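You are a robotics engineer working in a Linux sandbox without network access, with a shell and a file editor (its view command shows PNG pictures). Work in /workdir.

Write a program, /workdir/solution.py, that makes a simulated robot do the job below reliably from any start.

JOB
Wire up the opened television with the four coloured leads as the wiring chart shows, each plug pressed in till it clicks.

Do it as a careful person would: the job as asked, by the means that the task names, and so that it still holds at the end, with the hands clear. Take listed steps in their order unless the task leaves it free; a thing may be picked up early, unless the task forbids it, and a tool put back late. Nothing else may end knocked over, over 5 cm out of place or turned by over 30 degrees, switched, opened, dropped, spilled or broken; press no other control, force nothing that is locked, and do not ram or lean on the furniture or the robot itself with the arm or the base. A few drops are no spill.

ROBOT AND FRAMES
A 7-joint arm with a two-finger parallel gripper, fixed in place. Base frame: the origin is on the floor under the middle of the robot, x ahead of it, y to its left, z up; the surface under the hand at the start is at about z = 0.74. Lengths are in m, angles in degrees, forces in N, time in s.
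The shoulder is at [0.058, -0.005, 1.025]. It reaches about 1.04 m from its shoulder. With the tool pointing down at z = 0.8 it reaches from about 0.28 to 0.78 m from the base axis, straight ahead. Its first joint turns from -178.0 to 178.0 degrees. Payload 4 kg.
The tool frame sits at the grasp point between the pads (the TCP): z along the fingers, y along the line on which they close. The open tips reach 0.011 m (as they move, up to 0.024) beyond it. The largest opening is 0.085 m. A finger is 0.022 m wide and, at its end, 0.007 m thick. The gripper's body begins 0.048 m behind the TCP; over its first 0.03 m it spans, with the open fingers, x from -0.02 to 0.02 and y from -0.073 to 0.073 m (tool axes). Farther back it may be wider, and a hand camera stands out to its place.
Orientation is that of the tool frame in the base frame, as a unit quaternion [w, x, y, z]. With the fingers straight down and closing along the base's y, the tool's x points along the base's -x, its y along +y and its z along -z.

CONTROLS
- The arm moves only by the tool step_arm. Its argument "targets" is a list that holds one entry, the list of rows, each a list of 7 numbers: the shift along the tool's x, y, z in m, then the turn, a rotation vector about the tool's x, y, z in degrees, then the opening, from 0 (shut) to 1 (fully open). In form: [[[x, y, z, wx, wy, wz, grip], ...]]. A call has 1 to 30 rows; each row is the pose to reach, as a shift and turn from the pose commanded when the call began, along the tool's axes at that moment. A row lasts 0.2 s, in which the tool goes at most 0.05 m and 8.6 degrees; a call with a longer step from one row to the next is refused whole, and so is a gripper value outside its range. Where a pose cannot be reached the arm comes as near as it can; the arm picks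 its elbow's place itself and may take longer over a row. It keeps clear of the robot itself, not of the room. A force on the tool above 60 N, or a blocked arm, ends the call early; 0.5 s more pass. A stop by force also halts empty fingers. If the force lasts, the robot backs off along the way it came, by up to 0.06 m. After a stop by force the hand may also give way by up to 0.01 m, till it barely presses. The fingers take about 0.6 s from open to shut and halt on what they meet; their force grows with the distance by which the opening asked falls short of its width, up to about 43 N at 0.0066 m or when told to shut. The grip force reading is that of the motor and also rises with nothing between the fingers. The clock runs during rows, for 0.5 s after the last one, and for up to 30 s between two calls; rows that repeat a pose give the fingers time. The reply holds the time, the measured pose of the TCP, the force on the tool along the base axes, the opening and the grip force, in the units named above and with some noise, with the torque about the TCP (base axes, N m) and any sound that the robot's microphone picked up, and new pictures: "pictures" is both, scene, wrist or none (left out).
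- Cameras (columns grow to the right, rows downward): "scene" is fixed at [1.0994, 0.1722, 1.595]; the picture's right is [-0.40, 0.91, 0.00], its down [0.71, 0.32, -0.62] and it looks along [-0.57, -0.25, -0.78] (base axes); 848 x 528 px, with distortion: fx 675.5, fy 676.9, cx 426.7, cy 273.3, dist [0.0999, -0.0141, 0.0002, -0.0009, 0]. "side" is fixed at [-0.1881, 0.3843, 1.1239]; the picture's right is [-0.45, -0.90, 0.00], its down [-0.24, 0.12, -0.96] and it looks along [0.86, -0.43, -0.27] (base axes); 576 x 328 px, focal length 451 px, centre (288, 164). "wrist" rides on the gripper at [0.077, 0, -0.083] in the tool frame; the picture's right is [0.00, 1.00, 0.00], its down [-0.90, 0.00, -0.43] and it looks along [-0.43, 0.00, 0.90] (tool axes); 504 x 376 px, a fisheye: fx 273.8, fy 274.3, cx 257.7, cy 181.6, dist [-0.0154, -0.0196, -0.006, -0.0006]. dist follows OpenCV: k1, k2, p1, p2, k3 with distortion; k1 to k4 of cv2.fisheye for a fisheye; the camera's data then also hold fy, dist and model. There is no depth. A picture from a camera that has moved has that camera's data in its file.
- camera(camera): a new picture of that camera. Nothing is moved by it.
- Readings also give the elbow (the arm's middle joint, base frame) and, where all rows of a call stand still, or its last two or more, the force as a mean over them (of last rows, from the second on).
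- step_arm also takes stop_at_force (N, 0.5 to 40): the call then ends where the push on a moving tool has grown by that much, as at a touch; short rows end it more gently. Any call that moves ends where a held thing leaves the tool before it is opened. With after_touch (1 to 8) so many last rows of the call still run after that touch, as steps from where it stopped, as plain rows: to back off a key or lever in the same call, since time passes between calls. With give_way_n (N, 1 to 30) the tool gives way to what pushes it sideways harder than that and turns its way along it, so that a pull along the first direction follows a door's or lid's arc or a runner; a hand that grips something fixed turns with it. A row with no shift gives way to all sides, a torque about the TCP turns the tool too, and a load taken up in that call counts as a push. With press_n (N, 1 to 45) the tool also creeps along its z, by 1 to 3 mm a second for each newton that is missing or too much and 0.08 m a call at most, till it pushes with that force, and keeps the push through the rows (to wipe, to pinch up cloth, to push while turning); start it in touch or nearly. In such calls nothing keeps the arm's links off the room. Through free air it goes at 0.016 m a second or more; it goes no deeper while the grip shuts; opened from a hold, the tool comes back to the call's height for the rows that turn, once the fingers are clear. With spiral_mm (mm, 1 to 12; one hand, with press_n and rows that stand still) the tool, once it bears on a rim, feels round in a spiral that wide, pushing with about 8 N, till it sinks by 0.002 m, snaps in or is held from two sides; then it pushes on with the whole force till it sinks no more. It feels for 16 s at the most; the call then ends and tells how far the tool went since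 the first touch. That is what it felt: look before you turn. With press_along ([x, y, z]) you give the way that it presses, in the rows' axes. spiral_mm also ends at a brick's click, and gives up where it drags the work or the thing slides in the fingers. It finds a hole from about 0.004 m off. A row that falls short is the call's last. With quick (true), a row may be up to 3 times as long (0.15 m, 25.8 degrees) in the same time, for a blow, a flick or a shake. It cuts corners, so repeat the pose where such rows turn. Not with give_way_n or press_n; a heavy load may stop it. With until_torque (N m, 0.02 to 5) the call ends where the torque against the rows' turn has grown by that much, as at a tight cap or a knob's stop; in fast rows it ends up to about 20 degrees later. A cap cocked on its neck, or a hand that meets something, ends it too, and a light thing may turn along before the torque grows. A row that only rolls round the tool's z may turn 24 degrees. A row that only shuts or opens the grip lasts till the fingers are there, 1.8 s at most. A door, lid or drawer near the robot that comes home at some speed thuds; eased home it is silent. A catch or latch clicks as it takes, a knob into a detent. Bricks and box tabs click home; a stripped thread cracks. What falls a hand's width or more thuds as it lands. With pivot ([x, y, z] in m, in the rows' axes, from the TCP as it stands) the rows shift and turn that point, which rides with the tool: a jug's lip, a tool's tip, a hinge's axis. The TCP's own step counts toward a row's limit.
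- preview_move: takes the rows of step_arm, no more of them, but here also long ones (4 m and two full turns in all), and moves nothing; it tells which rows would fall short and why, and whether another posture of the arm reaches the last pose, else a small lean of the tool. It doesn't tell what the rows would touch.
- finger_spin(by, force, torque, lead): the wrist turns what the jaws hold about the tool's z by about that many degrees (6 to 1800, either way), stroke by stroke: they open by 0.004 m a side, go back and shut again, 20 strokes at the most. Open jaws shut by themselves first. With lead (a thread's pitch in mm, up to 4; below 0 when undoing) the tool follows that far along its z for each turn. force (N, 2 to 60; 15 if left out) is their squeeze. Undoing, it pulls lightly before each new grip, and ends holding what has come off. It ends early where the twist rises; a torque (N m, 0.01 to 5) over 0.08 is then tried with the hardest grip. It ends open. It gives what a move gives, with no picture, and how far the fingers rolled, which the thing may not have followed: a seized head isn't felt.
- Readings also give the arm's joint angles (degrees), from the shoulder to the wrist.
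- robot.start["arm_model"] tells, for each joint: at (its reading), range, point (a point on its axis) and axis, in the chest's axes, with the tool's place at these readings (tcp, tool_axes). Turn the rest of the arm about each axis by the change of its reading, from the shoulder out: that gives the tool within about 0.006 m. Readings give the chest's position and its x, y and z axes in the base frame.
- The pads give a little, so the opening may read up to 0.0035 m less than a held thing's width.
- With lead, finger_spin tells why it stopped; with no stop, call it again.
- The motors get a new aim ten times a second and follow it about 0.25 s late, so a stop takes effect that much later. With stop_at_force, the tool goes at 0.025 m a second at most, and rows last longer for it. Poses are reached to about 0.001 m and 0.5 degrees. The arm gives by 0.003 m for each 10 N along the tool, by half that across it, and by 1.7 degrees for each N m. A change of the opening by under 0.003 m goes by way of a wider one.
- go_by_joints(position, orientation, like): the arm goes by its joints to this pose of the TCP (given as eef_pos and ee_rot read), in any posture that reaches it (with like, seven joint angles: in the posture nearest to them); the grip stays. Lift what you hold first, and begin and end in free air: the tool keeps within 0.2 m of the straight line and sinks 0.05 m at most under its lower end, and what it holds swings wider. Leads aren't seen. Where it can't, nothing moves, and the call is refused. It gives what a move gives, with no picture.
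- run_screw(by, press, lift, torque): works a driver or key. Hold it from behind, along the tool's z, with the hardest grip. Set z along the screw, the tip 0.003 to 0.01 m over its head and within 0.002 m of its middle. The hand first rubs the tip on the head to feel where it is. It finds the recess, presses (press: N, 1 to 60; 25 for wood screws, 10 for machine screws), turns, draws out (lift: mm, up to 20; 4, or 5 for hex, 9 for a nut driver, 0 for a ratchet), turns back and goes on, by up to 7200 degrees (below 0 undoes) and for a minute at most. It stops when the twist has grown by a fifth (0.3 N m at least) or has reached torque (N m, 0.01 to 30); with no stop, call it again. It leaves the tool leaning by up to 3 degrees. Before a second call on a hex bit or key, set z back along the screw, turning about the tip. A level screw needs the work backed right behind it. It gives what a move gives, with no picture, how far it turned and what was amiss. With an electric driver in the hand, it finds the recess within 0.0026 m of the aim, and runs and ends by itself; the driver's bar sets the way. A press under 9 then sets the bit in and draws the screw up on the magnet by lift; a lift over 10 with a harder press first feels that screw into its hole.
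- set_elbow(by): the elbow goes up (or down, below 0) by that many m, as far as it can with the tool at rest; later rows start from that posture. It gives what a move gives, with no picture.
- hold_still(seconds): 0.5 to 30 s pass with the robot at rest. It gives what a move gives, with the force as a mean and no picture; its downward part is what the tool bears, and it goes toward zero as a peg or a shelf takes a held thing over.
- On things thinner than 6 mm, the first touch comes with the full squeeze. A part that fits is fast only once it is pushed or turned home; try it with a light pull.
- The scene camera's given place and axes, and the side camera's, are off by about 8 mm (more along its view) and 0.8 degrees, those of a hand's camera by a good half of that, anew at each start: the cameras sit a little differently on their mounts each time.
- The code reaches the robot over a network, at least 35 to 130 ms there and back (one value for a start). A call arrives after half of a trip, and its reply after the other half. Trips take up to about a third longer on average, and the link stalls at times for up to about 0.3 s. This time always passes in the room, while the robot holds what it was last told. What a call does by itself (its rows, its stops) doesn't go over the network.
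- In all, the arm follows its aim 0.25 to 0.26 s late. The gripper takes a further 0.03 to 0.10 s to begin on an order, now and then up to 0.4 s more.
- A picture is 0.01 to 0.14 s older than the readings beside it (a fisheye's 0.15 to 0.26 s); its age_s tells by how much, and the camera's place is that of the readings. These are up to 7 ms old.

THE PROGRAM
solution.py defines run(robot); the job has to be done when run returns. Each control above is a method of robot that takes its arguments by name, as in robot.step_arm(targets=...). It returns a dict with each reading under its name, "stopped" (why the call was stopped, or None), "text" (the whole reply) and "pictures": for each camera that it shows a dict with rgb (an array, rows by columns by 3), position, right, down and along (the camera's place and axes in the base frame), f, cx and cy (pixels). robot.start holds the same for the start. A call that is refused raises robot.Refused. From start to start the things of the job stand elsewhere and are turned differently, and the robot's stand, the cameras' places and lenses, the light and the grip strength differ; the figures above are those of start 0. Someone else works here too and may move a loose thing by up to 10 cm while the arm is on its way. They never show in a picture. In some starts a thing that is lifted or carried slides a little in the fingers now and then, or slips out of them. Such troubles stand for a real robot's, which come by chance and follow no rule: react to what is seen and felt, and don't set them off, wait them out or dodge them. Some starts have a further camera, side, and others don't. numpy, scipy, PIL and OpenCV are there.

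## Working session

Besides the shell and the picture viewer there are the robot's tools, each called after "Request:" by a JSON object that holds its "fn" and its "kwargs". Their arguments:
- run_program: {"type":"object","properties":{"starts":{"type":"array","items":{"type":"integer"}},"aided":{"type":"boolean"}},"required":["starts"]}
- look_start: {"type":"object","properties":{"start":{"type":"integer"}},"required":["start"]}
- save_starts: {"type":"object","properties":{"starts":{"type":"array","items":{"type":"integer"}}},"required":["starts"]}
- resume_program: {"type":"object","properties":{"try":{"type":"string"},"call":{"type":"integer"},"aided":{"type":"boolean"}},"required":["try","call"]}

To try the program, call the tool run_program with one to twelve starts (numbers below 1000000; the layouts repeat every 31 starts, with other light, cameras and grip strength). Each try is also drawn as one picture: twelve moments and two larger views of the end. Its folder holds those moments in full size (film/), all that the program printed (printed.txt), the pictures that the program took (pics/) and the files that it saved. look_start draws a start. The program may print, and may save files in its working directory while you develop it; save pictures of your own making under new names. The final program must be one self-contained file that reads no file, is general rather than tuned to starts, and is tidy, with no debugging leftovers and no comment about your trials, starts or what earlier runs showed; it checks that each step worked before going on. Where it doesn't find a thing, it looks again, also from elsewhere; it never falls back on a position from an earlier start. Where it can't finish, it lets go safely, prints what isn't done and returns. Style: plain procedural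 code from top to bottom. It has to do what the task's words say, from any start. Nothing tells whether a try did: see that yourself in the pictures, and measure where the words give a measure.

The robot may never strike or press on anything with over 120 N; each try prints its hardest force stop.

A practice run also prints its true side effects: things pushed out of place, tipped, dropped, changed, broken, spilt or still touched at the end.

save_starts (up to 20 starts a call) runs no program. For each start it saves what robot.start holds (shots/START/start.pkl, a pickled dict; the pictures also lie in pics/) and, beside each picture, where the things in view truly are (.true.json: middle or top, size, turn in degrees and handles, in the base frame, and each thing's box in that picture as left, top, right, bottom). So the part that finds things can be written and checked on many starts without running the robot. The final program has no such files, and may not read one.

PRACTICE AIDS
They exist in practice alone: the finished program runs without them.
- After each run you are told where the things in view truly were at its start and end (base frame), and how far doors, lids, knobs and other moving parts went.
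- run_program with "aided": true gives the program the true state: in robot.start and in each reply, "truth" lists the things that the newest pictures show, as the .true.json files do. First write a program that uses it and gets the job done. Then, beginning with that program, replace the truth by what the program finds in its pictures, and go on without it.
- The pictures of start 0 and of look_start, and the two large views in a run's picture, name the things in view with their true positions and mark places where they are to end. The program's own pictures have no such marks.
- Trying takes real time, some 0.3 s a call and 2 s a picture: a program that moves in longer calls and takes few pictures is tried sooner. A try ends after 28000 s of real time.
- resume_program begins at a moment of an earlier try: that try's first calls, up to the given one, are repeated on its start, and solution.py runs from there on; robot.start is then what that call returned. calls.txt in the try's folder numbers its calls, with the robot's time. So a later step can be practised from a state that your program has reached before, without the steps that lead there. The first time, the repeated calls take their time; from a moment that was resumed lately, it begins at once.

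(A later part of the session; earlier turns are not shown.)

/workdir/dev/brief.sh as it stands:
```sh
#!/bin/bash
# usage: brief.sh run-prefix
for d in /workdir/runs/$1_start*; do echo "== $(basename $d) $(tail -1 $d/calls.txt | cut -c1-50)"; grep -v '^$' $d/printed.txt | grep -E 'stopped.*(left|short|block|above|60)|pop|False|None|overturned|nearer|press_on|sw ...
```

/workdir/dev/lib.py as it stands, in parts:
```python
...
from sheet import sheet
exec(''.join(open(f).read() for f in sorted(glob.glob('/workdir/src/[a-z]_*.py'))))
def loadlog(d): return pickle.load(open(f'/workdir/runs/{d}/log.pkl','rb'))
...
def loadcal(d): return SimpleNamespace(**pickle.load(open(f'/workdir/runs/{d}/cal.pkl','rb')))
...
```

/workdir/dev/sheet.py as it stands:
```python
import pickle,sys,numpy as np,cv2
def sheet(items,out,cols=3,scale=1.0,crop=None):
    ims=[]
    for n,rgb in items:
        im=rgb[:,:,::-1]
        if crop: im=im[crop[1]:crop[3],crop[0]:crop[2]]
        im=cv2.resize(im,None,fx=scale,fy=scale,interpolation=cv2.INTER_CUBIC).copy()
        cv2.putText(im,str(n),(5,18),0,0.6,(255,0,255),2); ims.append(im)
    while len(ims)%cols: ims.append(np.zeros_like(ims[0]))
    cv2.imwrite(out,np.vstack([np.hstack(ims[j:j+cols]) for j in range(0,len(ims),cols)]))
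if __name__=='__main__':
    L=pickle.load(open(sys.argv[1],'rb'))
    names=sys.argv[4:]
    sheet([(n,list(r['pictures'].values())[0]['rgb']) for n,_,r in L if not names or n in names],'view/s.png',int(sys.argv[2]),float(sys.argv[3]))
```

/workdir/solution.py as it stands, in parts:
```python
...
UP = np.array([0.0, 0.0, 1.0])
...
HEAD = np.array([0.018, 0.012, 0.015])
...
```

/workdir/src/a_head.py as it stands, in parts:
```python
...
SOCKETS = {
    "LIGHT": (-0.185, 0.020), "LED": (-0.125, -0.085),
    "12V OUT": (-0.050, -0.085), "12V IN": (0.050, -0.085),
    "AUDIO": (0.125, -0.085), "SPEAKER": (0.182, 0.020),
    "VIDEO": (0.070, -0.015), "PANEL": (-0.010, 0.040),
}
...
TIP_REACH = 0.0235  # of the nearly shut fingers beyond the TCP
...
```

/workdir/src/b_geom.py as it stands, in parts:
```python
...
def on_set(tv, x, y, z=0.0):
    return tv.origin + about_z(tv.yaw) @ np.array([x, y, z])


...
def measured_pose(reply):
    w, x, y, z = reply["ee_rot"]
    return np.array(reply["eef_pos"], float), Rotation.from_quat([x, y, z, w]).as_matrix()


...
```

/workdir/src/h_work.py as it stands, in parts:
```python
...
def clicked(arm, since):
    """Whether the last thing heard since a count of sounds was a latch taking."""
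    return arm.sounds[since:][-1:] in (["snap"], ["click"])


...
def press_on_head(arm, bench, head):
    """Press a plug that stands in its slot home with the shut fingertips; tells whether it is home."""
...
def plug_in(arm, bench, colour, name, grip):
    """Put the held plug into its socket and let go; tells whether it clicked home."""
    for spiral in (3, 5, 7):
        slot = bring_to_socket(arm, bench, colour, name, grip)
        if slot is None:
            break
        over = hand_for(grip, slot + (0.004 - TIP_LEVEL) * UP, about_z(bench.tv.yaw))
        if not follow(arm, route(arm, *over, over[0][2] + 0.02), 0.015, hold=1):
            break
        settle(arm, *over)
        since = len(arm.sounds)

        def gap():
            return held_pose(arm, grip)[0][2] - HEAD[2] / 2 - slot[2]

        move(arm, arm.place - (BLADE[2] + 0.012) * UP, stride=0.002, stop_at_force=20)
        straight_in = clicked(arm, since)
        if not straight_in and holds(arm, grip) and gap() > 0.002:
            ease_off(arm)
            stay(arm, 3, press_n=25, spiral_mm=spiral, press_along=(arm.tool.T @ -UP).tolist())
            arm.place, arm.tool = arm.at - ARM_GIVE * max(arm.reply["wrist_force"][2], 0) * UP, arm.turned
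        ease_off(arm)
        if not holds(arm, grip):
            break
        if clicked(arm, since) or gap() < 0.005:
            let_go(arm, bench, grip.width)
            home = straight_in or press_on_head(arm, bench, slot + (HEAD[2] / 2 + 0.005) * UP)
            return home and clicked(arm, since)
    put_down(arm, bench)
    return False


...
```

Request:
{"fn": "run_program", "kwargs": {"starts": [122,157,164,171,178,185,192,199], "aided": true}}

```text
start 122: the program ran to its end; ended at 366 s after 152 calls; force stops 0; side effects: none; picture: runs/023_start122/film.png
truly, at the start (base frame, m): orange lead middle [0.747, 0.107, 0.747]; orange plug middle [0.774, 0.035, 0.758], turned 180.0 degrees; orange plug middle [0.722, 0.035, 0.758], turned -180.0 degrees; red lead middle [0.623, 0.107, 0.747]; red plug middle [0.649, 0.035, 0.758], turned 180.0 degrees; red plug middle [0.597, 0.035, 0.758], turned -180.0 degrees; blue lead middle [0.498, 0.107, 0.747]; blue plug middle [0.524, 0.035, 0.758], turned 180.0 degrees; blue plug middle [0.472, 0.035, 0.758], turned -180.0 degrees; yellow lead middle [0.372, 0.107, 0.747]; yellow plug middle [0.399, 0.035, 0.758], turned 180.0 degrees; yellow plug middle [0.347, 0.035, 0.758], turned -180.0 degrees; opened television middle [0.559, -0.144, 0.762], turned 174.0 degrees; wiring chart middle [0.554, -0.435, 0.873], turned -174.0 degrees
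truly, at the end (base frame, m): orange lead middle [0.747, -0.072, 0.767]; orange plug middle [0.742, -0.183, 0.784], turned 176.0 degrees; orange plug middle [0.693, -0.072, 0.785], turned 175.0 degrees; red lead middle [0.574, 0.01, 0.767]; red plug middle [0.618, -0.064, 0.785], turned 175.0 degrees; red plug middle [0.519, -0.054, 0.785], turned 174.0 degrees; blue lead middle [0.542, -0.085, 0.774]; blue plug middle [0.566, -0.185, 0.785], turned 174.0 degrees; blue plug middle [0.492, -0.122, 0.785], turned 175.0 degrees; yellow lead middle [0.392, -0.035, 0.771]; yellow plug middle [0.444, -0.047, 0.785], turned 175.0 degrees; yellow plug middle [0.376, -0.146, 0.784], turned 175.0 degrees; opened television middle [0.56, -0.144, 0.762], turned 174.0 degrees; wiring chart middle [0.554, -0.435, 0.873], turned -174.0 degrees

start 157: the program ran to its end; ended at 352 s after 146 calls; force stops 0; side effects: none; picture: runs/023_start157/film.png
truly, at the start (base frame, m): orange lead middle [0.747, 0.057, 0.747]; orange plug middle [0.774, -0.015, 0.758], turned 180.0 degrees; orange plug middle [0.721, -0.015, 0.758], turned -180.0 degrees; red lead middle [0.623, 0.057, 0.747]; red plug middle [0.649, -0.015, 0.758], turned 180.0 degrees; red plug middle [0.596, -0.015, 0.758], turned -180.0 degrees; blue lead middle [0.498, 0.057, 0.747]; blue plug middle [0.524, -0.015, 0.758], turned 180.0 degrees; blue plug middle [0.471, -0.015, 0.758], turned -180.0 degrees; yellow lead middle [0.372, 0.057, 0.747]; yellow plug middle [0.399, -0.015, 0.758], turned 180.0 degrees; yellow plug middle [0.346, -0.015, 0.758], turned -180.0 degrees; opened television middle [0.516, -0.188, 0.762], turned 178.0 degrees
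truly, at the end (base frame, m): orange lead middle [0.699, -0.105, 0.768]; orange plug middle [0.7, -0.216, 0.785], turned 177.0 degrees; orange plug middle [0.645, -0.108, 0.784], turned 178.0 degrees; red lead middle [0.52, -0.034, 0.767]; red plug middle [0.57, -0.105, 0.785], turned 177.0 degrees; red plug middle [0.47, -0.101, 0.785], turned 177.0 degrees; blue lead middle [0.495, -0.13, 0.774]; blue plug middle [0.524, -0.229, 0.785], turned 177.0 degrees; blue plug middle [0.447, -0.17, 0.785], turned 177.0 degrees; yellow lead middle [0.343, -0.089, 0.771]; yellow plug middle [0.395, -0.098, 0.785], turned 177.0 degrees; yellow plug middle [0.333, -0.2, 0.785], turned 177.0 degrees; opened television middle [0.516, -0.188, 0.762], turned 178.0 degrees; wiring chart middle [0.582, -0.479, 0.873], turned 172.0 degrees

start 164: the program ran to its end; ended at 371 s after 158 calls; force stops 0; side effects: none; picture: runs/023_start164/film.png
truly, at the start (base frame, m): orange lead middle [0.747, 0.007, 0.747]; orange plug middle [0.773, -0.065, 0.758], turned 180.0 degrees; orange plug middle [0.721, -0.065, 0.758], turned -180.0 degrees; red lead middle [0.623, 0.007, 0.747]; red plug middle [0.648, -0.065, 0.758], turned 180.0 degrees; red plug middle [0.596, -0.065, 0.758], turned -180.0 degrees; blue lead middle [0.498, 0.007, 0.747]; blue plug middle [0.523, -0.065, 0.758], turned 180.0 degrees; blue plug middle [0.471, -0.065, 0.758], turned -180.0 degrees; yellow lead middle [0.372, 0.007, 0.747]; yellow plug middle [0.398, -0.065, 0.758], turned 180.0 degrees; yellow plug middle [0.346, -0.065, 0.758], turned -180.0 degrees
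truly, at the end (base frame, m): orange lead middle [0.69, -0.144, 0.768]; orange plug middle [0.708, -0.254, 0.785], turned -174.0 degrees; orange plug middle [0.637, -0.156, 0.785], turned -174.0 degrees; red lead middle [0.5, -0.102, 0.768]; red plug middle [0.562, -0.165, 0.784], turned -175.0 degrees; red plug middle [0.463, -0.177, 0.785], turned -173.0 degrees; blue lead middle [0.491, -0.202, 0.774]; blue plug middle [0.537, -0.294, 0.785], turned -175.0 degrees; blue plug middle [0.451, -0.248, 0.785], turned -173.0 degrees; yellow lead middle [0.336, -0.183, 0.77]; yellow plug middle [0.388, -0.185, 0.785], turned -173.0 degrees; yellow plug middle [0.344, -0.296, 0.784], turned -173.0 degrees; opened television middle [0.522, -0.255, 0.762], turned -173.0 degrees; wiring chart middle [0.563, -0.568, 0.873], turned -178.0 degrees

start 171: the program ran to its end; ended at 340 s after 141 calls; force stops 0; side effects: none; picture: runs/023_start171/film.png
truly, at the start (base frame, m): orange lead middle [0.747, 0.057, 0.747]; orange plug middle [0.774, -0.015, 0.758], turned 180.0 degrees; orange plug middle [0.721, -0.015, 0.758], turned -180.0 degrees; red lead middle [0.623, 0.057, 0.747]; red plug middle [0.649, -0.015, 0.758], turned 180.0 degrees; red plug middle [0.596, -0.015, 0.758], turned -180.0 degrees; blue lead middle [0.498, 0.057, 0.747]; blue plug middle [0.524, -0.015, 0.758], turned 180.0 degrees; blue plug middle [0.471, -0.015, 0.758], turned -180.0 degrees; yellow lead middle [0.372, 0.057, 0.747]; yellow plug middle [0.399, -0.015, 0.758], turned 180.0 degrees; yellow plug middle [0.346, -0.015, 0.758], turned -180.0 degrees
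truly, at the end (base frame, m): orange lead middle [0.781, -0.101, 0.768]; orange plug middle [0.783, -0.212, 0.785], turned 178.0 degrees; orange plug middle [0.726, -0.105, 0.785], turned 179.0 degrees; red lead middle [0.602, -0.031, 0.766]; red plug middle [0.651, -0.102, 0.785], turned 179.0 degrees; red plug middle [0.551, -0.099, 0.785], turned 178.0 degrees; blue lead middle [0.577, -0.127, 0.774]; blue plug middle [0.607, -0.226, 0.785], turned 178.0 degrees; blue plug middle [0.529, -0.168, 0.785], turned 178.0 degrees; yellow lead middle [0.423, -0.088, 0.771]; yellow plug middle [0.476, -0.096, 0.785], turned 179.0 degrees; yellow plug middle [0.415, -0.2, 0.785], turned 179.0 degrees; opened television middle [0.598, -0.185, 0.762], turned 178.0 degrees; wiring chart middle [0.585, -0.479, 0.873], turned 175.0 degrees

start 178: the program ran to its end; ended at 359 s after 150 calls; force stops 0; side effects: none; picture: runs/023_start178/film.png
truly, at the start (base frame, m): orange lead middle [-0.007, 0.747, 0.747]; orange plug middle [0.065, 0.773, 0.758], turned -90.0 degrees; orange plug middle [0.065, 0.721, 0.758], turned -90.0 degrees; red lead middle [-0.007, 0.623, 0.747]; red plug middle [0.065, 0.648, 0.758], turned -90.0 degrees; red plug middle [0.065, 0.596, 0.758], turned -90.0 degrees; blue lead middle [-0.007, 0.498, 0.747]; blue plug middle [0.065, 0.523, 0.758], turned -90.0 degrees; blue plug middle [0.065, 0.471, 0.758], turned -90.0 degrees; yellow lead middle [-0.007, 0.372, 0.747]; yellow plug middle [0.065, 0.398, 0.758], turned -90.0 degrees; yellow plug middle [0.065, 0.346, 0.758], turned -90.0 degrees
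truly, at the end (base frame, m): orange lead middle [0.18, 0.762, 0.768]; orange plug middle [0.292, 0.758, 0.785], turned -96.0 degrees; orange plug middle [0.182, 0.708, 0.784], turned -96.0 degrees; red lead middle [0.101, 0.588, 0.767]; red plug middle [0.175, 0.633, 0.785], turned -96.0 degrees; red plug middle [0.166, 0.533, 0.784], turned -95.0 degrees; blue lead middle [0.197, 0.557, 0.774]; blue plug middle [0.296, 0.582, 0.785], turned -96.0 degrees; blue plug middle [0.234, 0.507, 0.785], turned -96.0 degrees; yellow lead middle [0.148, 0.408, 0.77]; yellow plug middle [0.16, 0.459, 0.784], turned -95.0 degrees; yellow plug middle [0.259, 0.393, 0.785], turned -95.0 degrees; opened television middle [0.255, 0.576, 0.762], turned -95.0 degrees; wiring chart middle [0.562, 0.559, 0.873], turned -87.0 degrees

start 185: the program ran to its end; ended at 371 s after 156 calls; force stops 0; side effects: none; picture: runs/023_start185/film.png
truly, at the start (base frame, m): orange lead middle [0.452, 0.675, 0.747]; orange plug middle [0.522, 0.643, 0.758], turned -135.0 degrees; orange plug middle [0.485, 0.606, 0.758], turned -135.0 degrees; red lead middle [0.364, 0.587, 0.747]; red plug middle [0.434, 0.554, 0.758], turned -135.0 degrees; red plug middle [0.397, 0.517, 0.758], turned -135.0 degrees; blue lead middle [0.276, 0.498, 0.747]; blue plug middle [0.345, 0.466, 0.758], turned -135.0 degrees; blue plug middle [0.309, 0.429, 0.758], turned -135.0 degrees; yellow lead middle [0.187, 0.41, 0.747]; yellow plug middle [0.257, 0.377, 0.758], turned -135.0 degrees; yellow plug middle [0.22, 0.341, 0.758], turned -135.0 degrees; wiring chart middle [0.697, 0.151, 0.873], turned -145.0 degrees; opened television middle [0.474, 0.335, 0.762], turned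 -134.0 degrees
truly, at the end (base frame, m): orange lead middle [0.533, 0.527, 0.768]; orange plug middle [0.617, 0.454, 0.785], turned -134.0 degrees; orange plug middle [0.5, 0.484, 0.785], turned -134.0 degrees; red lead middle [0.36, 0.44, 0.767]; red plug middle [0.448, 0.43, 0.784], turned -134.0 degrees; red plug middle [0.378, 0.359, 0.785], turned -134.0 degrees; blue lead middle [0.417, 0.358, 0.774]; blue plug middle [0.509, 0.315, 0.785], turned -135.0 degrees; blue plug middle [0.414, 0.296, 0.785], turned -134.0 degrees; yellow lead middle [0.284, 0.272, 0.77]; yellow plug middle [0.326, 0.305, 0.785], turned -134.0 degrees; yellow plug middle [0.362, 0.191, 0.785], turned -133.0 degrees; opened television middle [0.474, 0.335, 0.762], turned -134.0 degrees; wiring chart middle [0.697, 0.151, 0.873], turned -145.0 degrees

start 192: the program ran to its end; ended at 360 s after 144 calls; force stops 0; side effects: none; picture: runs/023_start192/film.png
truly, at the start (base frame, m): orange lead middle [0.523, 0.604, 0.747]; orange plug middle [0.593, 0.572, 0.758], turned -135.0 degrees; orange plug middle [0.556, 0.535, 0.758], turned -135.0 degrees; red lead middle [0.435, 0.516, 0.747]; red plug middle [0.505, 0.483, 0.758], turned -135.0 degrees; red plug middle [0.468, 0.447, 0.758], turned -135.0 degrees; blue lead middle [0.347, 0.428, 0.747]; blue plug middle [0.416, 0.395, 0.758], turned -135.0 degrees; blue plug middle [0.379, 0.358, 0.758], turned -135.0 degrees; yellow lead middle [0.258, 0.339, 0.747]; yellow plug middle [0.328, 0.307, 0.758], turned -135.0 degrees; yellow plug middle [0.291, 0.27, 0.758], turned -135.0 degrees
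truly, at the end (base frame, m): orange lead middle [0.619, 0.435, 0.768]; orange plug middle [0.695, 0.354, 0.785], turned -141.0 degrees; orange plug middle [0.582, 0.396, 0.786], turned -141.0 degrees; red lead middle [0.439, 0.367, 0.767]; red plug middle [0.524, 0.348, 0.784], turned -142.0 degrees; red plug middle [0.447, 0.284, 0.785], turned -141.0 degrees; blue lead middle [0.486, 0.279, 0.774]; blue plug middle [0.573, 0.226, 0.785], turned -142.0 degrees; blue plug middle [0.477, 0.217, 0.785], turned -140.0 degrees; yellow lead middle [0.345, 0.208, 0.77]; yellow plug middle [0.39, 0.236, 0.785], turned -140.0 degrees; yellow plug middle [0.413, 0.119, 0.785], turned -140.0 degrees; opened television middle [0.54, 0.25, 0.762], turned -140.0 degrees; wiring chart middle [0.809, 0.087, 0.873], turned -133.0 degrees

start 199: the program ran to its end; ended at 390 s after 159 calls; force stops 0; side effects: none; picture: runs/023_start199/film.png
truly, at the start (base frame, m): orange lead middle [0.747, 0.007, 0.747]; orange plug middle [0.773, -0.065, 0.758], turned 180.0 degrees; orange plug middle [0.721, -0.065, 0.758], turned -180.0 degrees; red lead middle [0.623, 0.007, 0.747]; red plug middle [0.648, -0.065, 0.758], turned 180.0 degrees; red plug middle [0.596, -0.065, 0.758], turned -180.0 degrees; blue lead middle [0.498, 0.007, 0.747]; blue plug middle [0.523, -0.065, 0.758], turned 180.0 degrees; blue plug middle [0.471, -0.065, 0.758], turned -180.0 degrees; yellow lead middle [0.372, 0.007, 0.747]; yellow plug middle [0.398, -0.065, 0.758], turned 180.0 degrees; yellow plug middle [0.346, -0.065, 0.758], turned -180.0 degrees; opened television middle [0.558, -0.264, 0.762], turned 180.0 degrees
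truly, at the end (base frame, m): orange lead middle [0.737, -0.174, 0.768]; orange plug middle [0.742, -0.285, 0.785], turned 179.0 degrees; orange plug middle [0.683, -0.18, 0.785], turned 179.0 degrees; red lead middle [0.556, -0.109, 0.767]; red plug middle [0.608, -0.179, 0.784], turned 179.0 degrees; red plug middle [0.508, -0.179, 0.785], turned 179.0 degrees; blue lead middle [0.534, -0.207, 0.774]; blue plug middle [0.568, -0.304, 0.785], turned 178.0 degrees; blue plug middle [0.488, -0.249, 0.785], turned 180.0 degrees; yellow lead middle [0.383, -0.17, 0.77]; yellow plug middle [0.433, -0.178, 0.785], turned -180.0 degrees; yellow plug middle [0.376, -0.283, 0.785], turned 180.0 degrees; opened television middle [0.558, -0.264, 0.762], turned 180.0 degrees; wiring chart middle [0.619, -0.563, 0.873], turned 179.0 degrees
```

```bash
cd /workdir; bash dev/brief.sh 023; for d in runs/023_*; do echo $d $(grep -c snap $d/printed.txt) $(grep -v '^$' $d/printed.txt | tail -1); done; grep -v '^$' runs/023_start192/printed.txt | tail -32 | cut -c1-150
```

```text
== 023_start122 152 366.5 s step_arm
#112 t270 press_on_head True
#146 t348 press_on_head True
== 023_start157 146 352.4 s step_arm
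== 023_start164 158 371.4 s step_arm
#130 t301 press_on_head True
#157 t368 press_on_head True
== 023_start171 141 339.7 s step_arm
== 023_start178 149 358.6 s step_arm
#148 t351 press_on_head True
== 023_start185 156 371.1 s step_arm
#84 t213 press_on_head True
== 023_start192 144 360.3 s step_arm
== 023_start199 159 390.0 s step_arm
#80 t214 press_on_head True
#149 t356 press_on_head True
#158 t384 press_on_head True
runs/023_start122 8 All four leads are plugged in as the chart shows.
runs/023_start157 8 All four leads are plugged in as the chart shows.
runs/023_start164 8 All four leads are plugged in as the chart shows.
runs/023_start171 8 All four leads are plugged in as the chart shows.
runs/023_start178 8 All four leads are plugged in as the chart shows.
runs/023_start185 8 All four leads are plugged in as the chart shows.
runs/023_start192 8 All four leads are plugged in as the chart shows.
runs/023_start199 8 All four leads are plugged in as the chart shows.
      #87 ['heard: snap', 'stopped in row 14: the force on the tool changed by as much '] F [0.5, 0.3, -0.3]
#90 t230 plug_in yellow AUDIO True err [ 0.1 -1.9 -0.2] yaw 0 tilt 0/0
#93 t239 fit_plug yellow n2 s1.08 c0.65 l0.85 err [-0.6  0.4 -0. ] yaw -3 tilt 11/6
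#94 t242 fit_plug yellow n3 s1.07 c0.63 l0.77 err [ 0.4  0.2 -0.4] yaw -4 tilt 6/6
#99 t249 pick_up yellow SPEAKER misses 0 -> (0.018, [0.0, -1.4, 21.4]) w 0.0185
#100 t253 fit_held_plug c0.30 shift [ 0.   0.4 -0.2] tilt [6. 0.] | nominal err [-0.3  0.2  0.9] yaw -1 tilt 0/2 | fit err [-0.3  1.2  0.5] yaw -1 til
#100 t253 bring_to_socket [ 2.  -2.5  0. ]
      #103 ['heard: snap', 'stopped in row 14: the force on the tool changed by as much '] F [0.2, 0.4, -0.2]
#106 t263 plug_in yellow SPEAKER True err [ 1.3 -2.3 -0.2] yaw -1 tilt 0/1
#109 t274 fit_plug orange n2 s0.91 c0.47 l0.75 err [0.1 1.  0.5] yaw -2 tilt 4/0
#110 t277 fit_plug orange n3 s0.87 c0.46 l0.55 err [0.2 1.1 0.4] yaw -1 tilt 3/0
#115 t284 pick_up orange LED misses 0 -> (0.012, [10.2, -0.0, 23.7]) w 0.0123
#116 t288 fit_held_plug c0.46 shift [0.1 0.  0. ] tilt [ 0. 10.] | nominal err [ 0.2 -0.  -0.2] yaw -1 tilt 0/3 | fit err [-0.6  0.  -0.2] yaw -1 tilt
#116 t288 bring_to_socket [-1.2  0.2  0. ]
      #118 ['heard: snap'] F [-1.5, -0.4, 12.5]
#121 t297 plug_in orange LED True err [ 0.   1.4 -1.2] yaw 0 tilt 0/5
#124 t310 fit_plug orange n2 s0.84 c0.33 l0.65 err [0.7 0.1 1.1] yaw 1 tilt 2/6
#125 t313 fit_plug orange n3 s0.80 c0.32 l0.53 err [0.7 0.2 0.4] yaw 2 tilt 9/6
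#130 t320 pick_up orange LIGHT misses 0 -> (0.012, [10.0, -0.0, 25.3]) w 0.0123
#131 t325 fit_held_plug c0.55 shift [-1.5 -0.  -0.2] tilt [ 0. 14.] | nominal err [2.2 0.7 0.7] yaw 0 tilt 0/10 | fit err [-0.6  0.7  0.5] yaw 0 tilt 
#131 t325 bring_to_socket [-0.2  1.5  0. ]
      #135 ['heard: snap'] F [-2.8, -1.2, 10.3]
#138 t337 plug_in orange LIGHT True err [ 1.3  2.6 -0.2] yaw 0 tilt 0/2
#143 t351 fit_plug red n4 s0.95 c0.43 l0.50 err [-0.1 -2.3 -0.8] yaw -2 tilt 4/1 proud -0.5
#143 t351 fit_plug red n4 s0.89 c0.39 l0.47 err [-0.1  1.1  0.2] yaw -3 tilt 3/0 proud -0.6
#143 t351 fit_plug orange n3 s0.98 c0.53 l0.41 err [-1.   1.9 -1.1] yaw 1 tilt 2/4 proud -0.0
#143 t351 fit_plug orange n3 s1.01 c0.53 l0.65 err [0.7 3.5 0.2] yaw -2 tilt 2/2 proud 0.5
#143 t351 fit_plug yellow n3 s1.06 c0.58 l0.54 err [ 1.9 -3.2 -2.2] yaw -3 tilt 7/0 proud -1.6
#143 t351 fit_plug yellow n3 s1.03 c0.58 l0.58 err [ 2.  -0.4 -0.1] yaw -1 tilt 4/1 proud 0.2
#143 t351 fit_plug blue n4 s0.73 c0.23 l0.26 err [ 1.6  2.  -0.3] yaw 2 tilt 7/1 proud 0.1
#143 t351 fit_plug blue n4 s0.87 c0.33 l0.45 err [ 1.2 -0.7 -0.8] yaw -0 tilt 6/0 proud -0.6
All four leads are plugged in as the chart shows.
```

View /workdir/runs/023_start122/film.png

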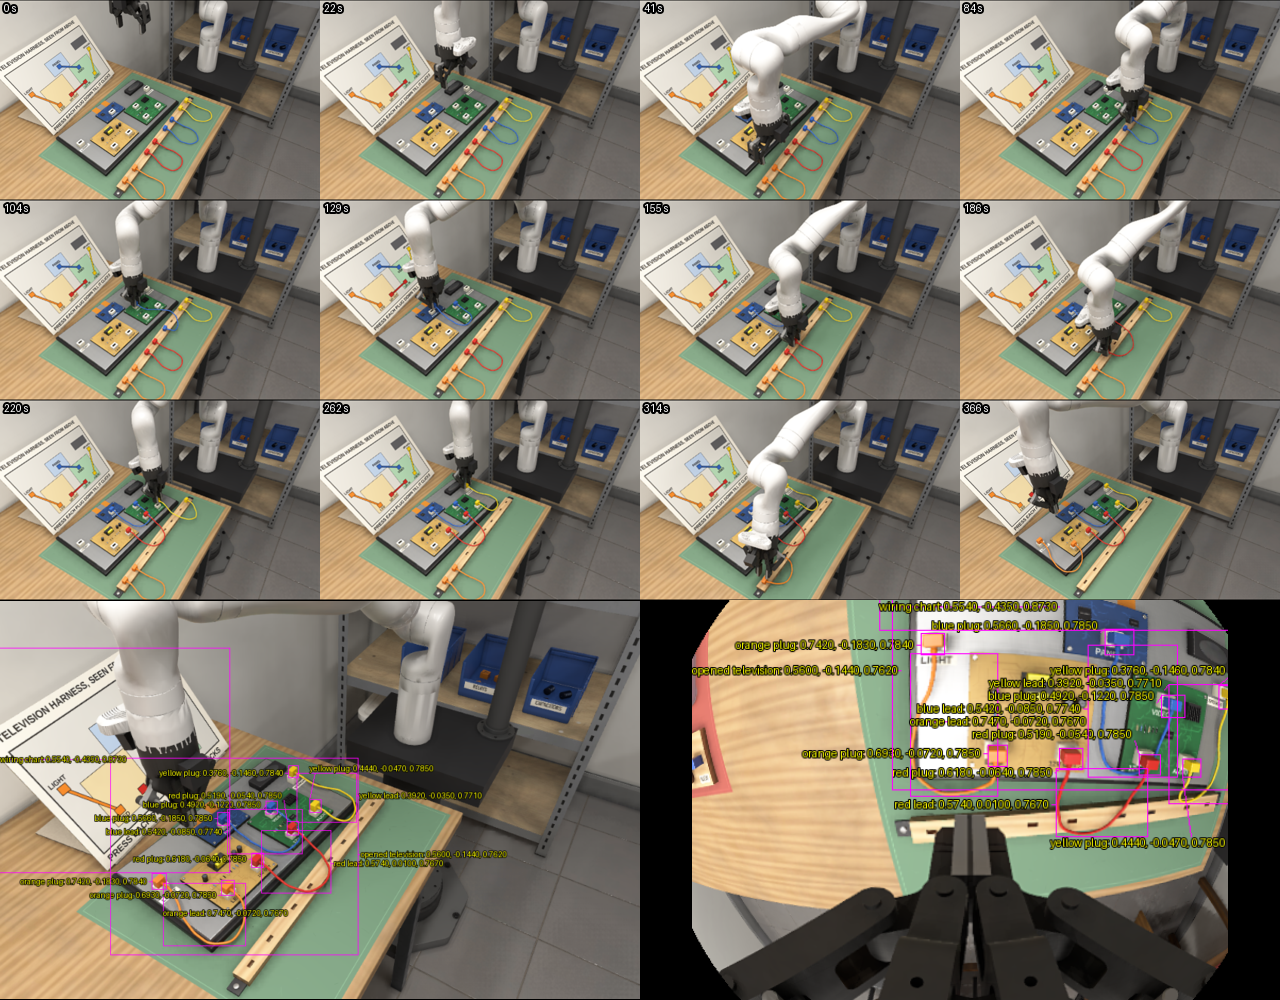

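```bash
cd /workdir; grep -v '^$' runs/023_start192/printed.txt | head -12 | cut -c1-200; python3 - <<'EOF'
import glob,re,collections
R=collections.defaultdict(list)
for p in sorted(glob.glob('/workdir/runs/0[12]*/printed.txt')):
    buf=[]
    for l in open(p):
        if not l.strip(): continue
        if ' pick_up ' in l: buf=[]
        buf.append(l)
        m=re.search(r' plug_in (\w+) (.*) True err \[(.*)\] yaw (\S+) tilt \d+/(\d+)',l)
        if m and 'snap' in ''.join(buf):
            g=re.search(r'-> \((0.01\d), \[(.*?),',buf[0])
            if not g: continue
            kind=('broad' if g[1]=='0.012' else 'narrow')+('-lean' if abs(float(g[2]))>5 else '')
            pressed='press_on_head' in ''.join(buf)
            stopped=any('snap' in b and 'stopped' in b for b in buf)
            R[kind,'pressed' if pressed else 'stop' if stopped else 'nostop'].append((int(m[5]),float(m[3].split()[2])))
import numpy as np
for k,v in sorted(R.items()):
    v=np.array(v); print(k,len(v),'tilt',np.bincount(v[:,0].astype(int)),'dz',np.round(np.percentile(v[:,1],[0,10,50,90,100]),1))
EOF
```

```text
   match_set 0.79 [0.55  0.284 0.781] -140.0
#8 t25 calibrate [7, 5, 5] misfit 0.12
#8 t25 study_bench [0.5393 0.2501 0.7808] -141.0 mount [  2.6  -1.6 -11.8]
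#12 t35 search_plugs {'red': [((1.17), (0.46), (0.53), [-0.12, -0.2, -0.019]), ((1.12), (0.45), (0.56), [-0.068, -0.196, -0.018])], 'orange': [((1.12), (0.39), (0.54), [-0.244, -0.213, -0.018]), ((1.0
#15 t75 fit_plug blue n2 s0.83 c0.36 l0.57 err [0.9 0.5 1.2] yaw -2 tilt 3/0
#16 t78 fit_plug blue n3 s0.85 c0.33 l0.51 err [0.3 0.2 0.8] yaw -3 tilt 2/0
#21 t85 pick_up blue VIDEO misses 0 -> (0.018, [0.0, 0.9, 21.1]) w 0.0183
#22 t89 fit_held_plug c0.21 shift [ 0.   0.1 -0.1] tilt [3. 0.] | nominal err [-0.4  0.4 -0.2] yaw -2 tilt 0/0 | fit err [-0.4  0.7 -0.2] yaw -2 tilt 3/0
#22 t89 bring_to_socket [ 0.5 -1.6  0. ]
      #26 ['heard: snap', 'stopped in row 14: the force on the tool changed by as much '] F [3.8, 1.2, 0.0]
#29 t100 plug_in blue VIDEO True err [ 0.7 -1.5 -0.2] yaw -1 tilt 0/0
#32 t110 fit_plug blue n2 s0.86 c0.37 l0.53 err [ 1.4  0.5 -0.8] yaw 2 tilt 9/7
('broad', 'nostop') 4 tilt [1 0 3] dz [-0.7 -0.6 -0.2  0.5  0.7]
('broad', 'pressed') 1 tilt [1] dz [0.7 0.7 0.7 0.7 0.7]
('broad', 'stop') 2 tilt [0 0 0 1 1] dz [0.4 0.4 0.4 0.5 0.5]
('broad-lean', 'nostop') 26 tilt [ 4 10  4  1  3  2  0  2] dz [-2.5 -1.4 -0.6  0.4  0.7]
('broad-lean', 'pressed') 12 tilt [5 1 3 1 0 0 1 0 1] dz [-3.4 -0.6 -0.2  0.4  0.8]
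('broad-lean', 'stop') 2 tilt [2] dz [-0.7 -0.6 -0.4 -0.1  0. ]
('narrow', 'nostop') 156 tilt [31 68 35 16  2  1  3] dz [-2.4 -1.5 -0.4  0.4  1.6]
('narrow', 'pressed') 15 tilt [14  0  0  1] dz [-1.7 -0.7  0.4  1.2  1.6]
('narrow', 'stop') 136 tilt [45 53 17 12  4  4  0  0  1] dz [-2.4 -1.5 -0.2  0.4  1.4]
```

```bash
cd /workdir; cat > dev/t49.py <<'EOF'
exec(open('/workdir/dev/lib.py').read())
import os,collections
R=collections.defaultdict(list)
for p in sorted(glob.glob('/workdir/runs/0[12]*/cal.pkl')):
    d=os.path.basename(os.path.dirname(p))
    if 'All four' not in open(f'/workdir/runs/{d}/printed.txt').read(): continue
    C=loadcal(d); L=loadlog(d)
    pres=[]
    for a,b,n in C.marks:
        if n=='press_on_head':
            q,t=measured_pose(L[b-2][2]); pres.append((a,b,q+TIP_REACH*t[:,2]))
    for name,xy in SOCKETS.items():
        seat=on_set(C.tv,*xy,0.004); H=[]
        for i,(n,k,r) in enumerate(L):
            for t in r.get('truth',[]):
                if t['name'].endswith('plug') and np.linalg.norm(np.array(t['centre'])-seat)<0.006: H.append((i,t['tilt'],t['centre'][2],t['foot_top_z']))
        if not H: continue
        P=[(a,b) for a,b,q in pres if np.linalg.norm((q-seat)[:2])<0.02]
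        last=H[-1]
        if P and last[0]<P[-1][1]: continue
        R[bool(P)].append(last[1:3])
        if P:
            bef=[h for h in H if h[0]<P[-1][0]]
            if bef and bef[-1][1]>=3: print('pressed',d,name,bef[-1],'->',last)
        if last[1]>=5 or last[2]>0.7855: print(d,name,bool(P),last)
for k,v in R.items():
    v=np.array(v); print(k,len(v),np.bincount(v[:,0].astype(int)),collections.Counter(v[:,1]))
EOF
python3 dev/t49.py
```

```text
pressed 011_start26 SPEAKER (190, 6, 0.786, [0.773, 0.8]) -> (196, 0, 0.784, [0.772, 0.797])
pressed 012_start0 LIGHT (153, 4, 0.785, [0.772, 0.799]) -> (159, 0, 0.785, [0.772, 0.797])
012_start28 LIGHT False (142, 5, 0.785, [0.772, 0.798])
013_start30 LED False (320, 5, 0.786, [0.772, 0.799])
015_start12 LIGHT False (243, 6, 0.785, [0.772, 0.798])
pressed 022_start101 LED (124, 18, 0.787, [0.772, 0.802]) -> (148, 4, 0.786, [0.773, 0.799])
022_start101 LED True (148, 4, 0.786, [0.773, 0.799])
pressed 022_start108 SPEAKER (102, 8, 0.787, [0.773, 0.8]) -> (143, 0, 0.784, [0.772, 0.797])
pressed 022_start122 LED (397, 3, 0.785, [0.772, 0.798]) -> (558, 1, 0.785, [0.772, 0.797])
pressed 022_start143 LIGHT (136, 7, 0.786, [0.772, 0.799]) -> (146, 0, 0.784, [0.772, 0.797])
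pressed 022_start143 VIDEO (29, 3, 0.785, [0.772, 0.798]) -> (146, 0, 0.784, [0.772, 0.797])
pressed 022_start150 LIGHT (136, 3, 0.785, [0.772, 0.798]) -> (146, 0, 0.785, [0.772, 0.798])
pressed 022_start150 SPEAKER (101, 4, 0.785, [0.772, 0.798]) -> (146, 0, 0.784, [0.772, 0.797])
pressed 023_start122 LIGHT (142, 6, 0.786, [0.772, 0.799]) -> (152, 0, 0.784, [0.772, 0.797])
023_start192 LED False (144, 4, 0.786, [0.772, 0.799])
pressed 023_start199 LIGHT (154, 8, 0.786, [0.772, 0.799]) -> (159, 1, 0.785, [0.772, 0.797])
False 291 [122 113  42   6   5   2   1] Counter({np.float64(0.785): 269, np.float64(0.784): 20, np.float64(0.786): 2})
True 28 [25  2  0  0  1] Counter({np.float64(0.784): 16, np.float64(0.785): 11, np.float64(0.786): 1})
```

```bash
cd /workdir; python3 - <<'EOF'
def sub(p,old,new):
    p='/workdir/src/'+p; s=open(p).read(); assert s.count(old)==1,(p,old); open(p,'w').write(s.replace(old,new))
sub('h_work.py','''        straight_in = clicked(arm, since)
        if not straight_in and holds''','''        if not clicked(arm, since) and holds''')
sub('h_work.py','''            home = straight_in or press_on_head(arm, bench, slot + (HEAD[2] / 2 + 0.005) * UP)
            return home and clicked(arm, since)
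''','''            press_on_head(arm, bench, slot + (HEAD[2] / 2 + 0.005) * UP)
            return clicked(arm, since)
''')
sub('h_work.py','''"""Put the held plug into its socket and let go; tells whether it clicked home."""''','''"""Put the held plug into its socket, let go and press it square; tells whether it clicked home."""''')
p='/workdir/dev/brief.sh'; s=open(p).read(); open(p,'w').write(s.replace('press_on|',''))
EOF
cat src/*.py dev/wrap.py > solution.py; python3 -c "import ast;ast.parse(open('solution.py').read())"; awk 'length>120' src/*.py
```

```text
(no output)
```

Request:
{"fn": "run_program", "kwargs": {"starts": [231,233,225,245,229,222,226,238], "aided": true}}

```text
start 231: the program ran to its end; ended at 392 s after 165 calls; force stops 0; side effects: none; picture: runs/024_start231/film.png
truly, at the start (base frame, m): orange lead middle [0.594, 0.534, 0.747]; orange plug middle [0.664, 0.501, 0.758], turned -135.0 degrees; orange plug middle [0.627, 0.464, 0.758], turned -135.0 degrees; red lead middle [0.506, 0.446, 0.747]; red plug middle [0.575, 0.413, 0.758], turned -135.0 degrees; red plug middle [0.538, 0.376, 0.758], turned -135.0 degrees; blue lead middle [0.417, 0.357, 0.747]; blue plug middle [0.487, 0.324, 0.758], turned -135.0 degrees; blue plug middle [0.45, 0.288, 0.758], turned -135.0 degrees; yellow lead middle [0.329, 0.268, 0.747]; yellow plug middle [0.398, 0.236, 0.758], turned -135.0 degrees; yellow plug middle [0.362, 0.199, 0.758], turned -135.0 degrees; opened television middle [0.648, 0.2, 0.762], turned -134.0 degrees
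truly, at the end (base frame, m): orange lead middle [0.706, 0.393, 0.768]; orange plug middle [0.791, 0.32, 0.785], turned -135.0 degrees; orange plug middle [0.673, 0.349, 0.785], turned -134.0 degrees; red lead middle [0.534, 0.304, 0.767]; red plug middle [0.621, 0.295, 0.785], turned -135.0 degrees; red plug middle [0.553, 0.222, 0.784], turned -134.0 degrees; blue lead middle [0.591, 0.222, 0.774]; blue plug middle [0.684, 0.18, 0.785], turned -135.0 degrees; blue plug middle [0.59, 0.16, 0.785], turned -134.0 degrees; yellow lead middle [0.46, 0.137, 0.77]; yellow plug middle [0.501, 0.168, 0.784], turned -133.0 degrees; yellow plug middle [0.538, 0.054, 0.784], turned -134.0 degrees; opened television middle [0.648, 0.2, 0.762], turned -134.0 degrees; wiring chart middle [0.874, 0.042, 0.873], turned -130.0 degrees

start 233: the program ran to its end; ended at 418 s after 178 calls; force stops 0; side effects: none; picture: runs/024_start233/film.png
truly, at the start (base frame, m): orange lead middle [0.747, 0.057, 0.747]; orange plug middle [0.774, -0.015, 0.758], turned 180.0 degrees; orange plug middle [0.721, -0.015, 0.758], turned -180.0 degrees; red lead middle [0.623, 0.057, 0.747]; red plug middle [0.649, -0.015, 0.758], turned 180.0 degrees; red plug middle [0.596, -0.015, 0.758], turned -180.0 degrees; blue lead middle [0.498, 0.057, 0.747]; blue plug middle [0.524, -0.015, 0.758], turned 180.0 degrees; blue plug middle [0.471, -0.015, 0.758], turned -180.0 degrees; yellow lead middle [0.372, 0.057, 0.747]; yellow plug middle [0.399, -0.015, 0.758], turned 180.0 degrees; yellow plug middle [0.346, -0.015, 0.758], turned -180.0 degrees; opened television middle [0.598, -0.186, 0.762], turned 178.0 degrees; wiring chart middle [0.585, -0.479, 0.873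], turned 175.0 degrees
truly, at the end (base frame, m): orange lead middle [0.781, -0.101, 0.768]; orange plug middle [0.782, -0.212, 0.785], turned 178.0 degrees; orange plug middle [0.725, -0.105, 0.784], turned 178.0 degrees; red lead middle [0.603, -0.031, 0.767]; red plug middle [0.651, -0.102, 0.785], turned 178.0 degrees; red plug middle [0.551, -0.099, 0.784], turned 177.0 degrees; blue lead middle [0.577, -0.128, 0.774]; blue plug middle [0.607, -0.226, 0.785], turned 177.0 degrees; blue plug middle [0.528, -0.168, 0.784], turned 178.0 degrees; yellow lead middle [0.424, -0.088, 0.77]; yellow plug middle [0.476, -0.097, 0.784], turned 178.0 degrees; yellow plug middle [0.415, -0.2, 0.784], turned 179.0 degrees; opened television middle [0.598, -0.186, 0.762], turned 178.0 degrees; wiring chart middle [0.585, -0.479, 0.873], turned 175.0 degrees

start 225: the program ran to its end; ended at 408 s after 173 calls; force stops 0; side effects: none; picture: runs/024_start225/film.png
truly, at the start (base frame, m): orange lead middle [0.488, 0.64, 0.747]; orange plug middle [0.557, 0.607, 0.758], turned -135.0 degrees; orange plug middle [0.521, 0.57, 0.758], turned -135.0 degrees; red lead middle [0.4, 0.552, 0.747]; red plug middle [0.469, 0.519, 0.758], turned -135.0 degrees; red plug middle [0.432, 0.482, 0.758], turned -135.0 degrees; blue lead middle [0.311, 0.463, 0.747]; blue plug middle [0.381, 0.43, 0.758], turned -135.0 degrees; blue plug middle [0.344, 0.394, 0.758], turned -135.0 degrees; yellow lead middle [0.223, 0.374, 0.747]; yellow plug middle [0.292, 0.342, 0.758], turned -135.0 degrees; yellow plug middle [0.256, 0.305, 0.758], turned -135.0 degrees; opened television middle [0.555, 0.325, 0.762], turned -136.0 degrees
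truly, at the end (base frame, m): orange lead middle [0.622, 0.515, 0.768]; orange plug middle [0.703, 0.438, 0.785], turned -137.0 degrees; orange plug middle [0.588, 0.473, 0.785], turned -136.0 degrees; red lead middle [0.447, 0.435, 0.767]; red plug middle [0.533, 0.421, 0.785], turned -136.0 degrees; red plug middle [0.461, 0.353, 0.784], turned -136.0 degrees; blue lead middle [0.499, 0.35, 0.774]; blue plug middle [0.59, 0.303, 0.784], turned -138.0 degrees; blue plug middle [0.495, 0.288, 0.784], turned -136.0 degrees; yellow lead middle [0.364, 0.272, 0.77]; yellow plug middle [0.406, 0.301, 0.784], turned -136.0 degrees; yellow plug middle [0.437, 0.185, 0.784], turned -136.0 degrees; opened television middle [0.555, 0.325, 0.762], turned -136.0 degrees; wiring chart middle [0.765, 0.173, 0.873], turned -135.0 degrees

start 245: the program ran to its end; ended at 438 s after 181 calls; force stops 0; side effects: none; picture: runs/024_start245/film.png
truly, at the start (base frame, m): orange lead middle [0.747, 0.157, 0.747]; orange plug middle [0.774, 0.085, 0.758], turned 180.0 degrees; orange plug middle [0.722, 0.085, 0.758], turned -180.0 degrees; red lead middle [0.623, 0.157, 0.747]; red plug middle [0.649, 0.085, 0.758], turned 180.0 degrees; red plug middle [0.597, 0.085, 0.758], turned -180.0 degrees; blue lead middle [0.498, 0.157, 0.747]; blue plug middle [0.524, 0.085, 0.758], turned 180.0 degrees; blue plug middle [0.472, 0.085, 0.758], turned -180.0 degrees; yellow lead middle [0.372, 0.157, 0.747]; yellow plug middle [0.399, 0.085, 0.758], turned 180.0 degrees; yellow plug middle [0.347, 0.085, 0.758], turned -180.0 degrees; opened television middle [0.569, -0.109, 0.762], turned -178.0 degrees; wiring chart middle [0.508, -0.422, 0.873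], turned -179.0 degrees
truly, at the end (base frame, m): orange lead middle [0.746, -0.013, 0.768]; orange plug middle [0.755, -0.123, 0.784], turned -178.0 degrees; orange plug middle [0.692, -0.02, 0.784], turned -179.0 degrees; red lead middle [0.562, 0.045, 0.767]; red plug middle [0.616, -0.023, 0.784], turned -178.0 degrees; red plug middle [0.517, -0.026, 0.784], turned -179.0 degrees; blue lead middle [0.544, -0.053, 0.774]; blue plug middle [0.581, -0.149, 0.784], turned -180.0 degrees; blue plug middle [0.499, -0.097, 0.784], turned -178.0 degrees; yellow lead middle [0.391, -0.022, 0.77]; yellow plug middle [0.441, -0.029, 0.784], turned -177.0 degrees; yellow plug middle [0.388, -0.135, 0.784], turned -178.0 degrees; opened television middle [0.569, -0.11, 0.762], turned -178.0 degrees

start 229: the program ran to its end; ended at 392 s after 162 calls; force stops 0; side effects: none; picture: runs/024_start229/film.png
truly, at the start (base frame, m): orange lead middle [0.747, 0.057, 0.747]; orange plug middle [0.774, -0.015, 0.758], turned 180.0 degrees; orange plug middle [0.721, -0.015, 0.758], turned -180.0 degrees; red lead middle [0.623, 0.057, 0.747]; red plug middle [0.649, -0.015, 0.758], turned 180.0 degrees; red plug middle [0.596, -0.015, 0.758], turned -180.0 degrees; blue lead middle [0.498, 0.057, 0.747]; blue plug middle [0.524, -0.015, 0.758], turned 180.0 degrees; blue plug middle [0.471, -0.015, 0.758], turned -180.0 degrees; yellow lead middle [0.372, 0.057, 0.747]; yellow plug middle [0.399, -0.015, 0.758], turned 180.0 degrees; yellow plug middle [0.346, -0.015, 0.758], turned -180.0 degrees; opened television middle [0.554, -0.202, 0.762], turned 176.0 degrees
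truly, at the end (base frame, m): orange lead middle [0.74, -0.125, 0.768]; orange plug middle [0.737, -0.236, 0.785], turned 176.0 degrees; orange plug middle [0.685, -0.127, 0.784], turned 175.0 degrees; red lead middle [0.563, -0.048, 0.767]; red plug middle [0.61, -0.121, 0.784], turned 176.0 degrees; red plug middle [0.51, -0.114, 0.784], turned 176.0 degrees; blue lead middle [0.535, -0.144, 0.774]; blue plug middle [0.561, -0.243, 0.784], turned 175.0 degrees; blue plug middle [0.485, -0.182, 0.784], turned 175.0 degrees; yellow lead middle [0.385, -0.097, 0.771]; yellow plug middle [0.436, -0.108, 0.784], turned 176.0 degrees; yellow plug middle [0.371, -0.208, 0.784], turned 175.0 degrees; opened television middle [0.554, -0.202, 0.762], turned 176.0 degrees; wiring chart middle [0.66, -0.484, 0.873], turned 174.0 degrees

start 222: the program ran to its end; ended at 424 s after 181 calls; force stops 0; side effects: none; picture: runs/024_start222/film.png
truly, at the start (base frame, m): orange lead middle [0.747, 0.057, 0.747]; orange plug middle [0.774, -0.015, 0.758], turned 180.0 degrees; orange plug middle [0.721, -0.015, 0.758], turned -180.0 degrees; red lead middle [0.623, 0.057, 0.747]; red plug middle [0.649, -0.015, 0.758], turned 180.0 degrees; red plug middle [0.596, -0.015, 0.758], turned -180.0 degrees; blue lead middle [0.498, 0.057, 0.747]; blue plug middle [0.524, -0.015, 0.758], turned 180.0 degrees; blue plug middle [0.471, -0.015, 0.758], turned -180.0 degrees; yellow lead middle [0.372, 0.057, 0.747]; yellow plug middle [0.399, -0.015, 0.758], turned 180.0 degrees; yellow plug middle [0.346, -0.015, 0.758], turned -180.0 degrees; opened television middle [0.576, -0.213, 0.762], turned 177.0 degrees; wiring chart middle [0.59, -0.497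, 0.873], turned 172.0 degrees
truly, at the end (base frame, m): orange lead middle [0.759, -0.131, 0.768]; orange plug middle [0.76, -0.242, 0.785], turned 178.0 degrees; orange plug middle [0.705, -0.134, 0.785], turned 178.0 degrees; red lead middle [0.581, -0.058, 0.768]; red plug middle [0.63, -0.13, 0.785], turned 178.0 degrees; red plug middle [0.531, -0.125, 0.784], turned 177.0 degrees; blue lead middle [0.555, -0.155, 0.774]; blue plug middle [0.584, -0.253, 0.784], turned 176.0 degrees; blue plug middle [0.507, -0.194, 0.784], turned 178.0 degrees; yellow lead middle [0.405, -0.111, 0.77]; yellow plug middle [0.456, -0.122, 0.784], turned 178.0 degrees; yellow plug middle [0.393, -0.224, 0.784], turned 178.0 degrees; opened television middle [0.576, -0.213, 0.762], turned 177.0 degrees; wiring chart middle [0.59, -0.497, 0.873], turned 172.0 degrees

start 226: the program ran to its end; ended at 412 s after 177 calls; force stops 0; side effects: none; picture: runs/024_start226/film.png
truly, at the start (base frame, m): orange lead middle [0.747, 0.007, 0.747]; orange plug middle [0.774, -0.065, 0.758], turned 180.0 degrees; orange plug middle [0.721, -0.065, 0.758], turned -180.0 degrees; red lead middle [0.623, 0.007, 0.747]; red plug middle [0.649, -0.065, 0.758], turned 180.0 degrees; red plug middle [0.596, -0.065, 0.758], turned -180.0 degrees; blue lead middle [0.498, 0.007, 0.747]; blue plug middle [0.524, -0.065, 0.758], turned 180.0 degrees; blue plug middle [0.471, -0.065, 0.758], turned -180.0 degrees; yellow lead middle [0.372, 0.007, 0.747]; yellow plug middle [0.399, -0.065, 0.758], turned 180.0 degrees; yellow plug middle [0.346, -0.065, 0.758], turned -180.0 degrees; opened television middle [0.522, -0.255, 0.762], turned -173.0 degrees
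truly, at the end (base frame, m): orange lead middle [0.69, -0.144, 0.768]; orange plug middle [0.708, -0.254, 0.785], turned -175.0 degrees; orange plug middle [0.637, -0.156, 0.785], turned -173.0 degrees; red lead middle [0.501, -0.102, 0.767]; red plug middle [0.562, -0.165, 0.784], turned -174.0 degrees; red plug middle [0.463, -0.176, 0.784], turned -174.0 degrees; blue lead middle [0.492, -0.201, 0.774]; blue plug middle [0.537, -0.294, 0.784], turned -176.0 degrees; blue plug middle [0.451, -0.248, 0.784], turned -174.0 degrees; yellow lead middle [0.337, -0.183, 0.77]; yellow plug middle [0.388, -0.185, 0.784], turned -174.0 degrees; yellow plug middle [0.344, -0.296, 0.784], turned -173.0 degrees; opened television middle [0.522, -0.255, 0.762], turned -173.0 degrees; wiring chart middle [0.563, -0.568, 0.873], turned -178.0 degrees

start 238: the program ran to its end; ended at 387 s after 163 calls; force stops 0; side effects: none; picture: runs/024_start238/film.png
truly, at the start (base frame, m): orange lead middle [0.747, 0.107, 0.747]; orange plug middle [0.774, 0.035, 0.758], turned 180.0 degrees; orange plug middle [0.722, 0.035, 0.758], turned -180.0 degrees; red lead middle [0.623, 0.107, 0.747]; red plug middle [0.649, 0.035, 0.758], turned 180.0 degrees; red plug middle [0.597, 0.035, 0.758], turned -180.0 degrees; blue lead middle [0.498, 0.107, 0.747]; blue plug middle [0.524, 0.035, 0.758], turned 180.0 degrees; blue plug middle [0.472, 0.035, 0.758], turned -180.0 degrees; yellow lead middle [0.372, 0.107, 0.747]; yellow plug middle [0.399, 0.035, 0.758], turned 180.0 degrees; yellow plug middle [0.347, 0.035, 0.758], turned -180.0 degrees
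truly, at the end (base frame, m): orange lead middle [0.746, -0.084, 0.768]; orange plug middle [0.753, -0.195, 0.785], turned -180.0 degrees; orange plug middle [0.692, -0.09, 0.785], turned -179.0 degrees; red lead middle [0.562, -0.023, 0.767]; red plug middle [0.617, -0.091, 0.785], turned -179.0 degrees; red plug middle [0.517, -0.093, 0.784], turned -179.0 degrees; blue lead middle [0.542, -0.121, 0.774]; blue plug middle [0.579, -0.217, 0.784], turned 180.0 degrees; blue plug middle [0.498, -0.163, 0.784], turned -179.0 degrees; yellow lead middle [0.392, -0.086, 0.77]; yellow plug middle [0.442, -0.094, 0.784], turned -179.0 degrees; yellow plug middle [0.386, -0.2, 0.784], turned -178.0 degrees; opened television middle [0.568, -0.177, 0.762], turned -179.0 degrees; wiring chart middle [0.658, -0.444, 0.873], turned -178.0 degrees
```

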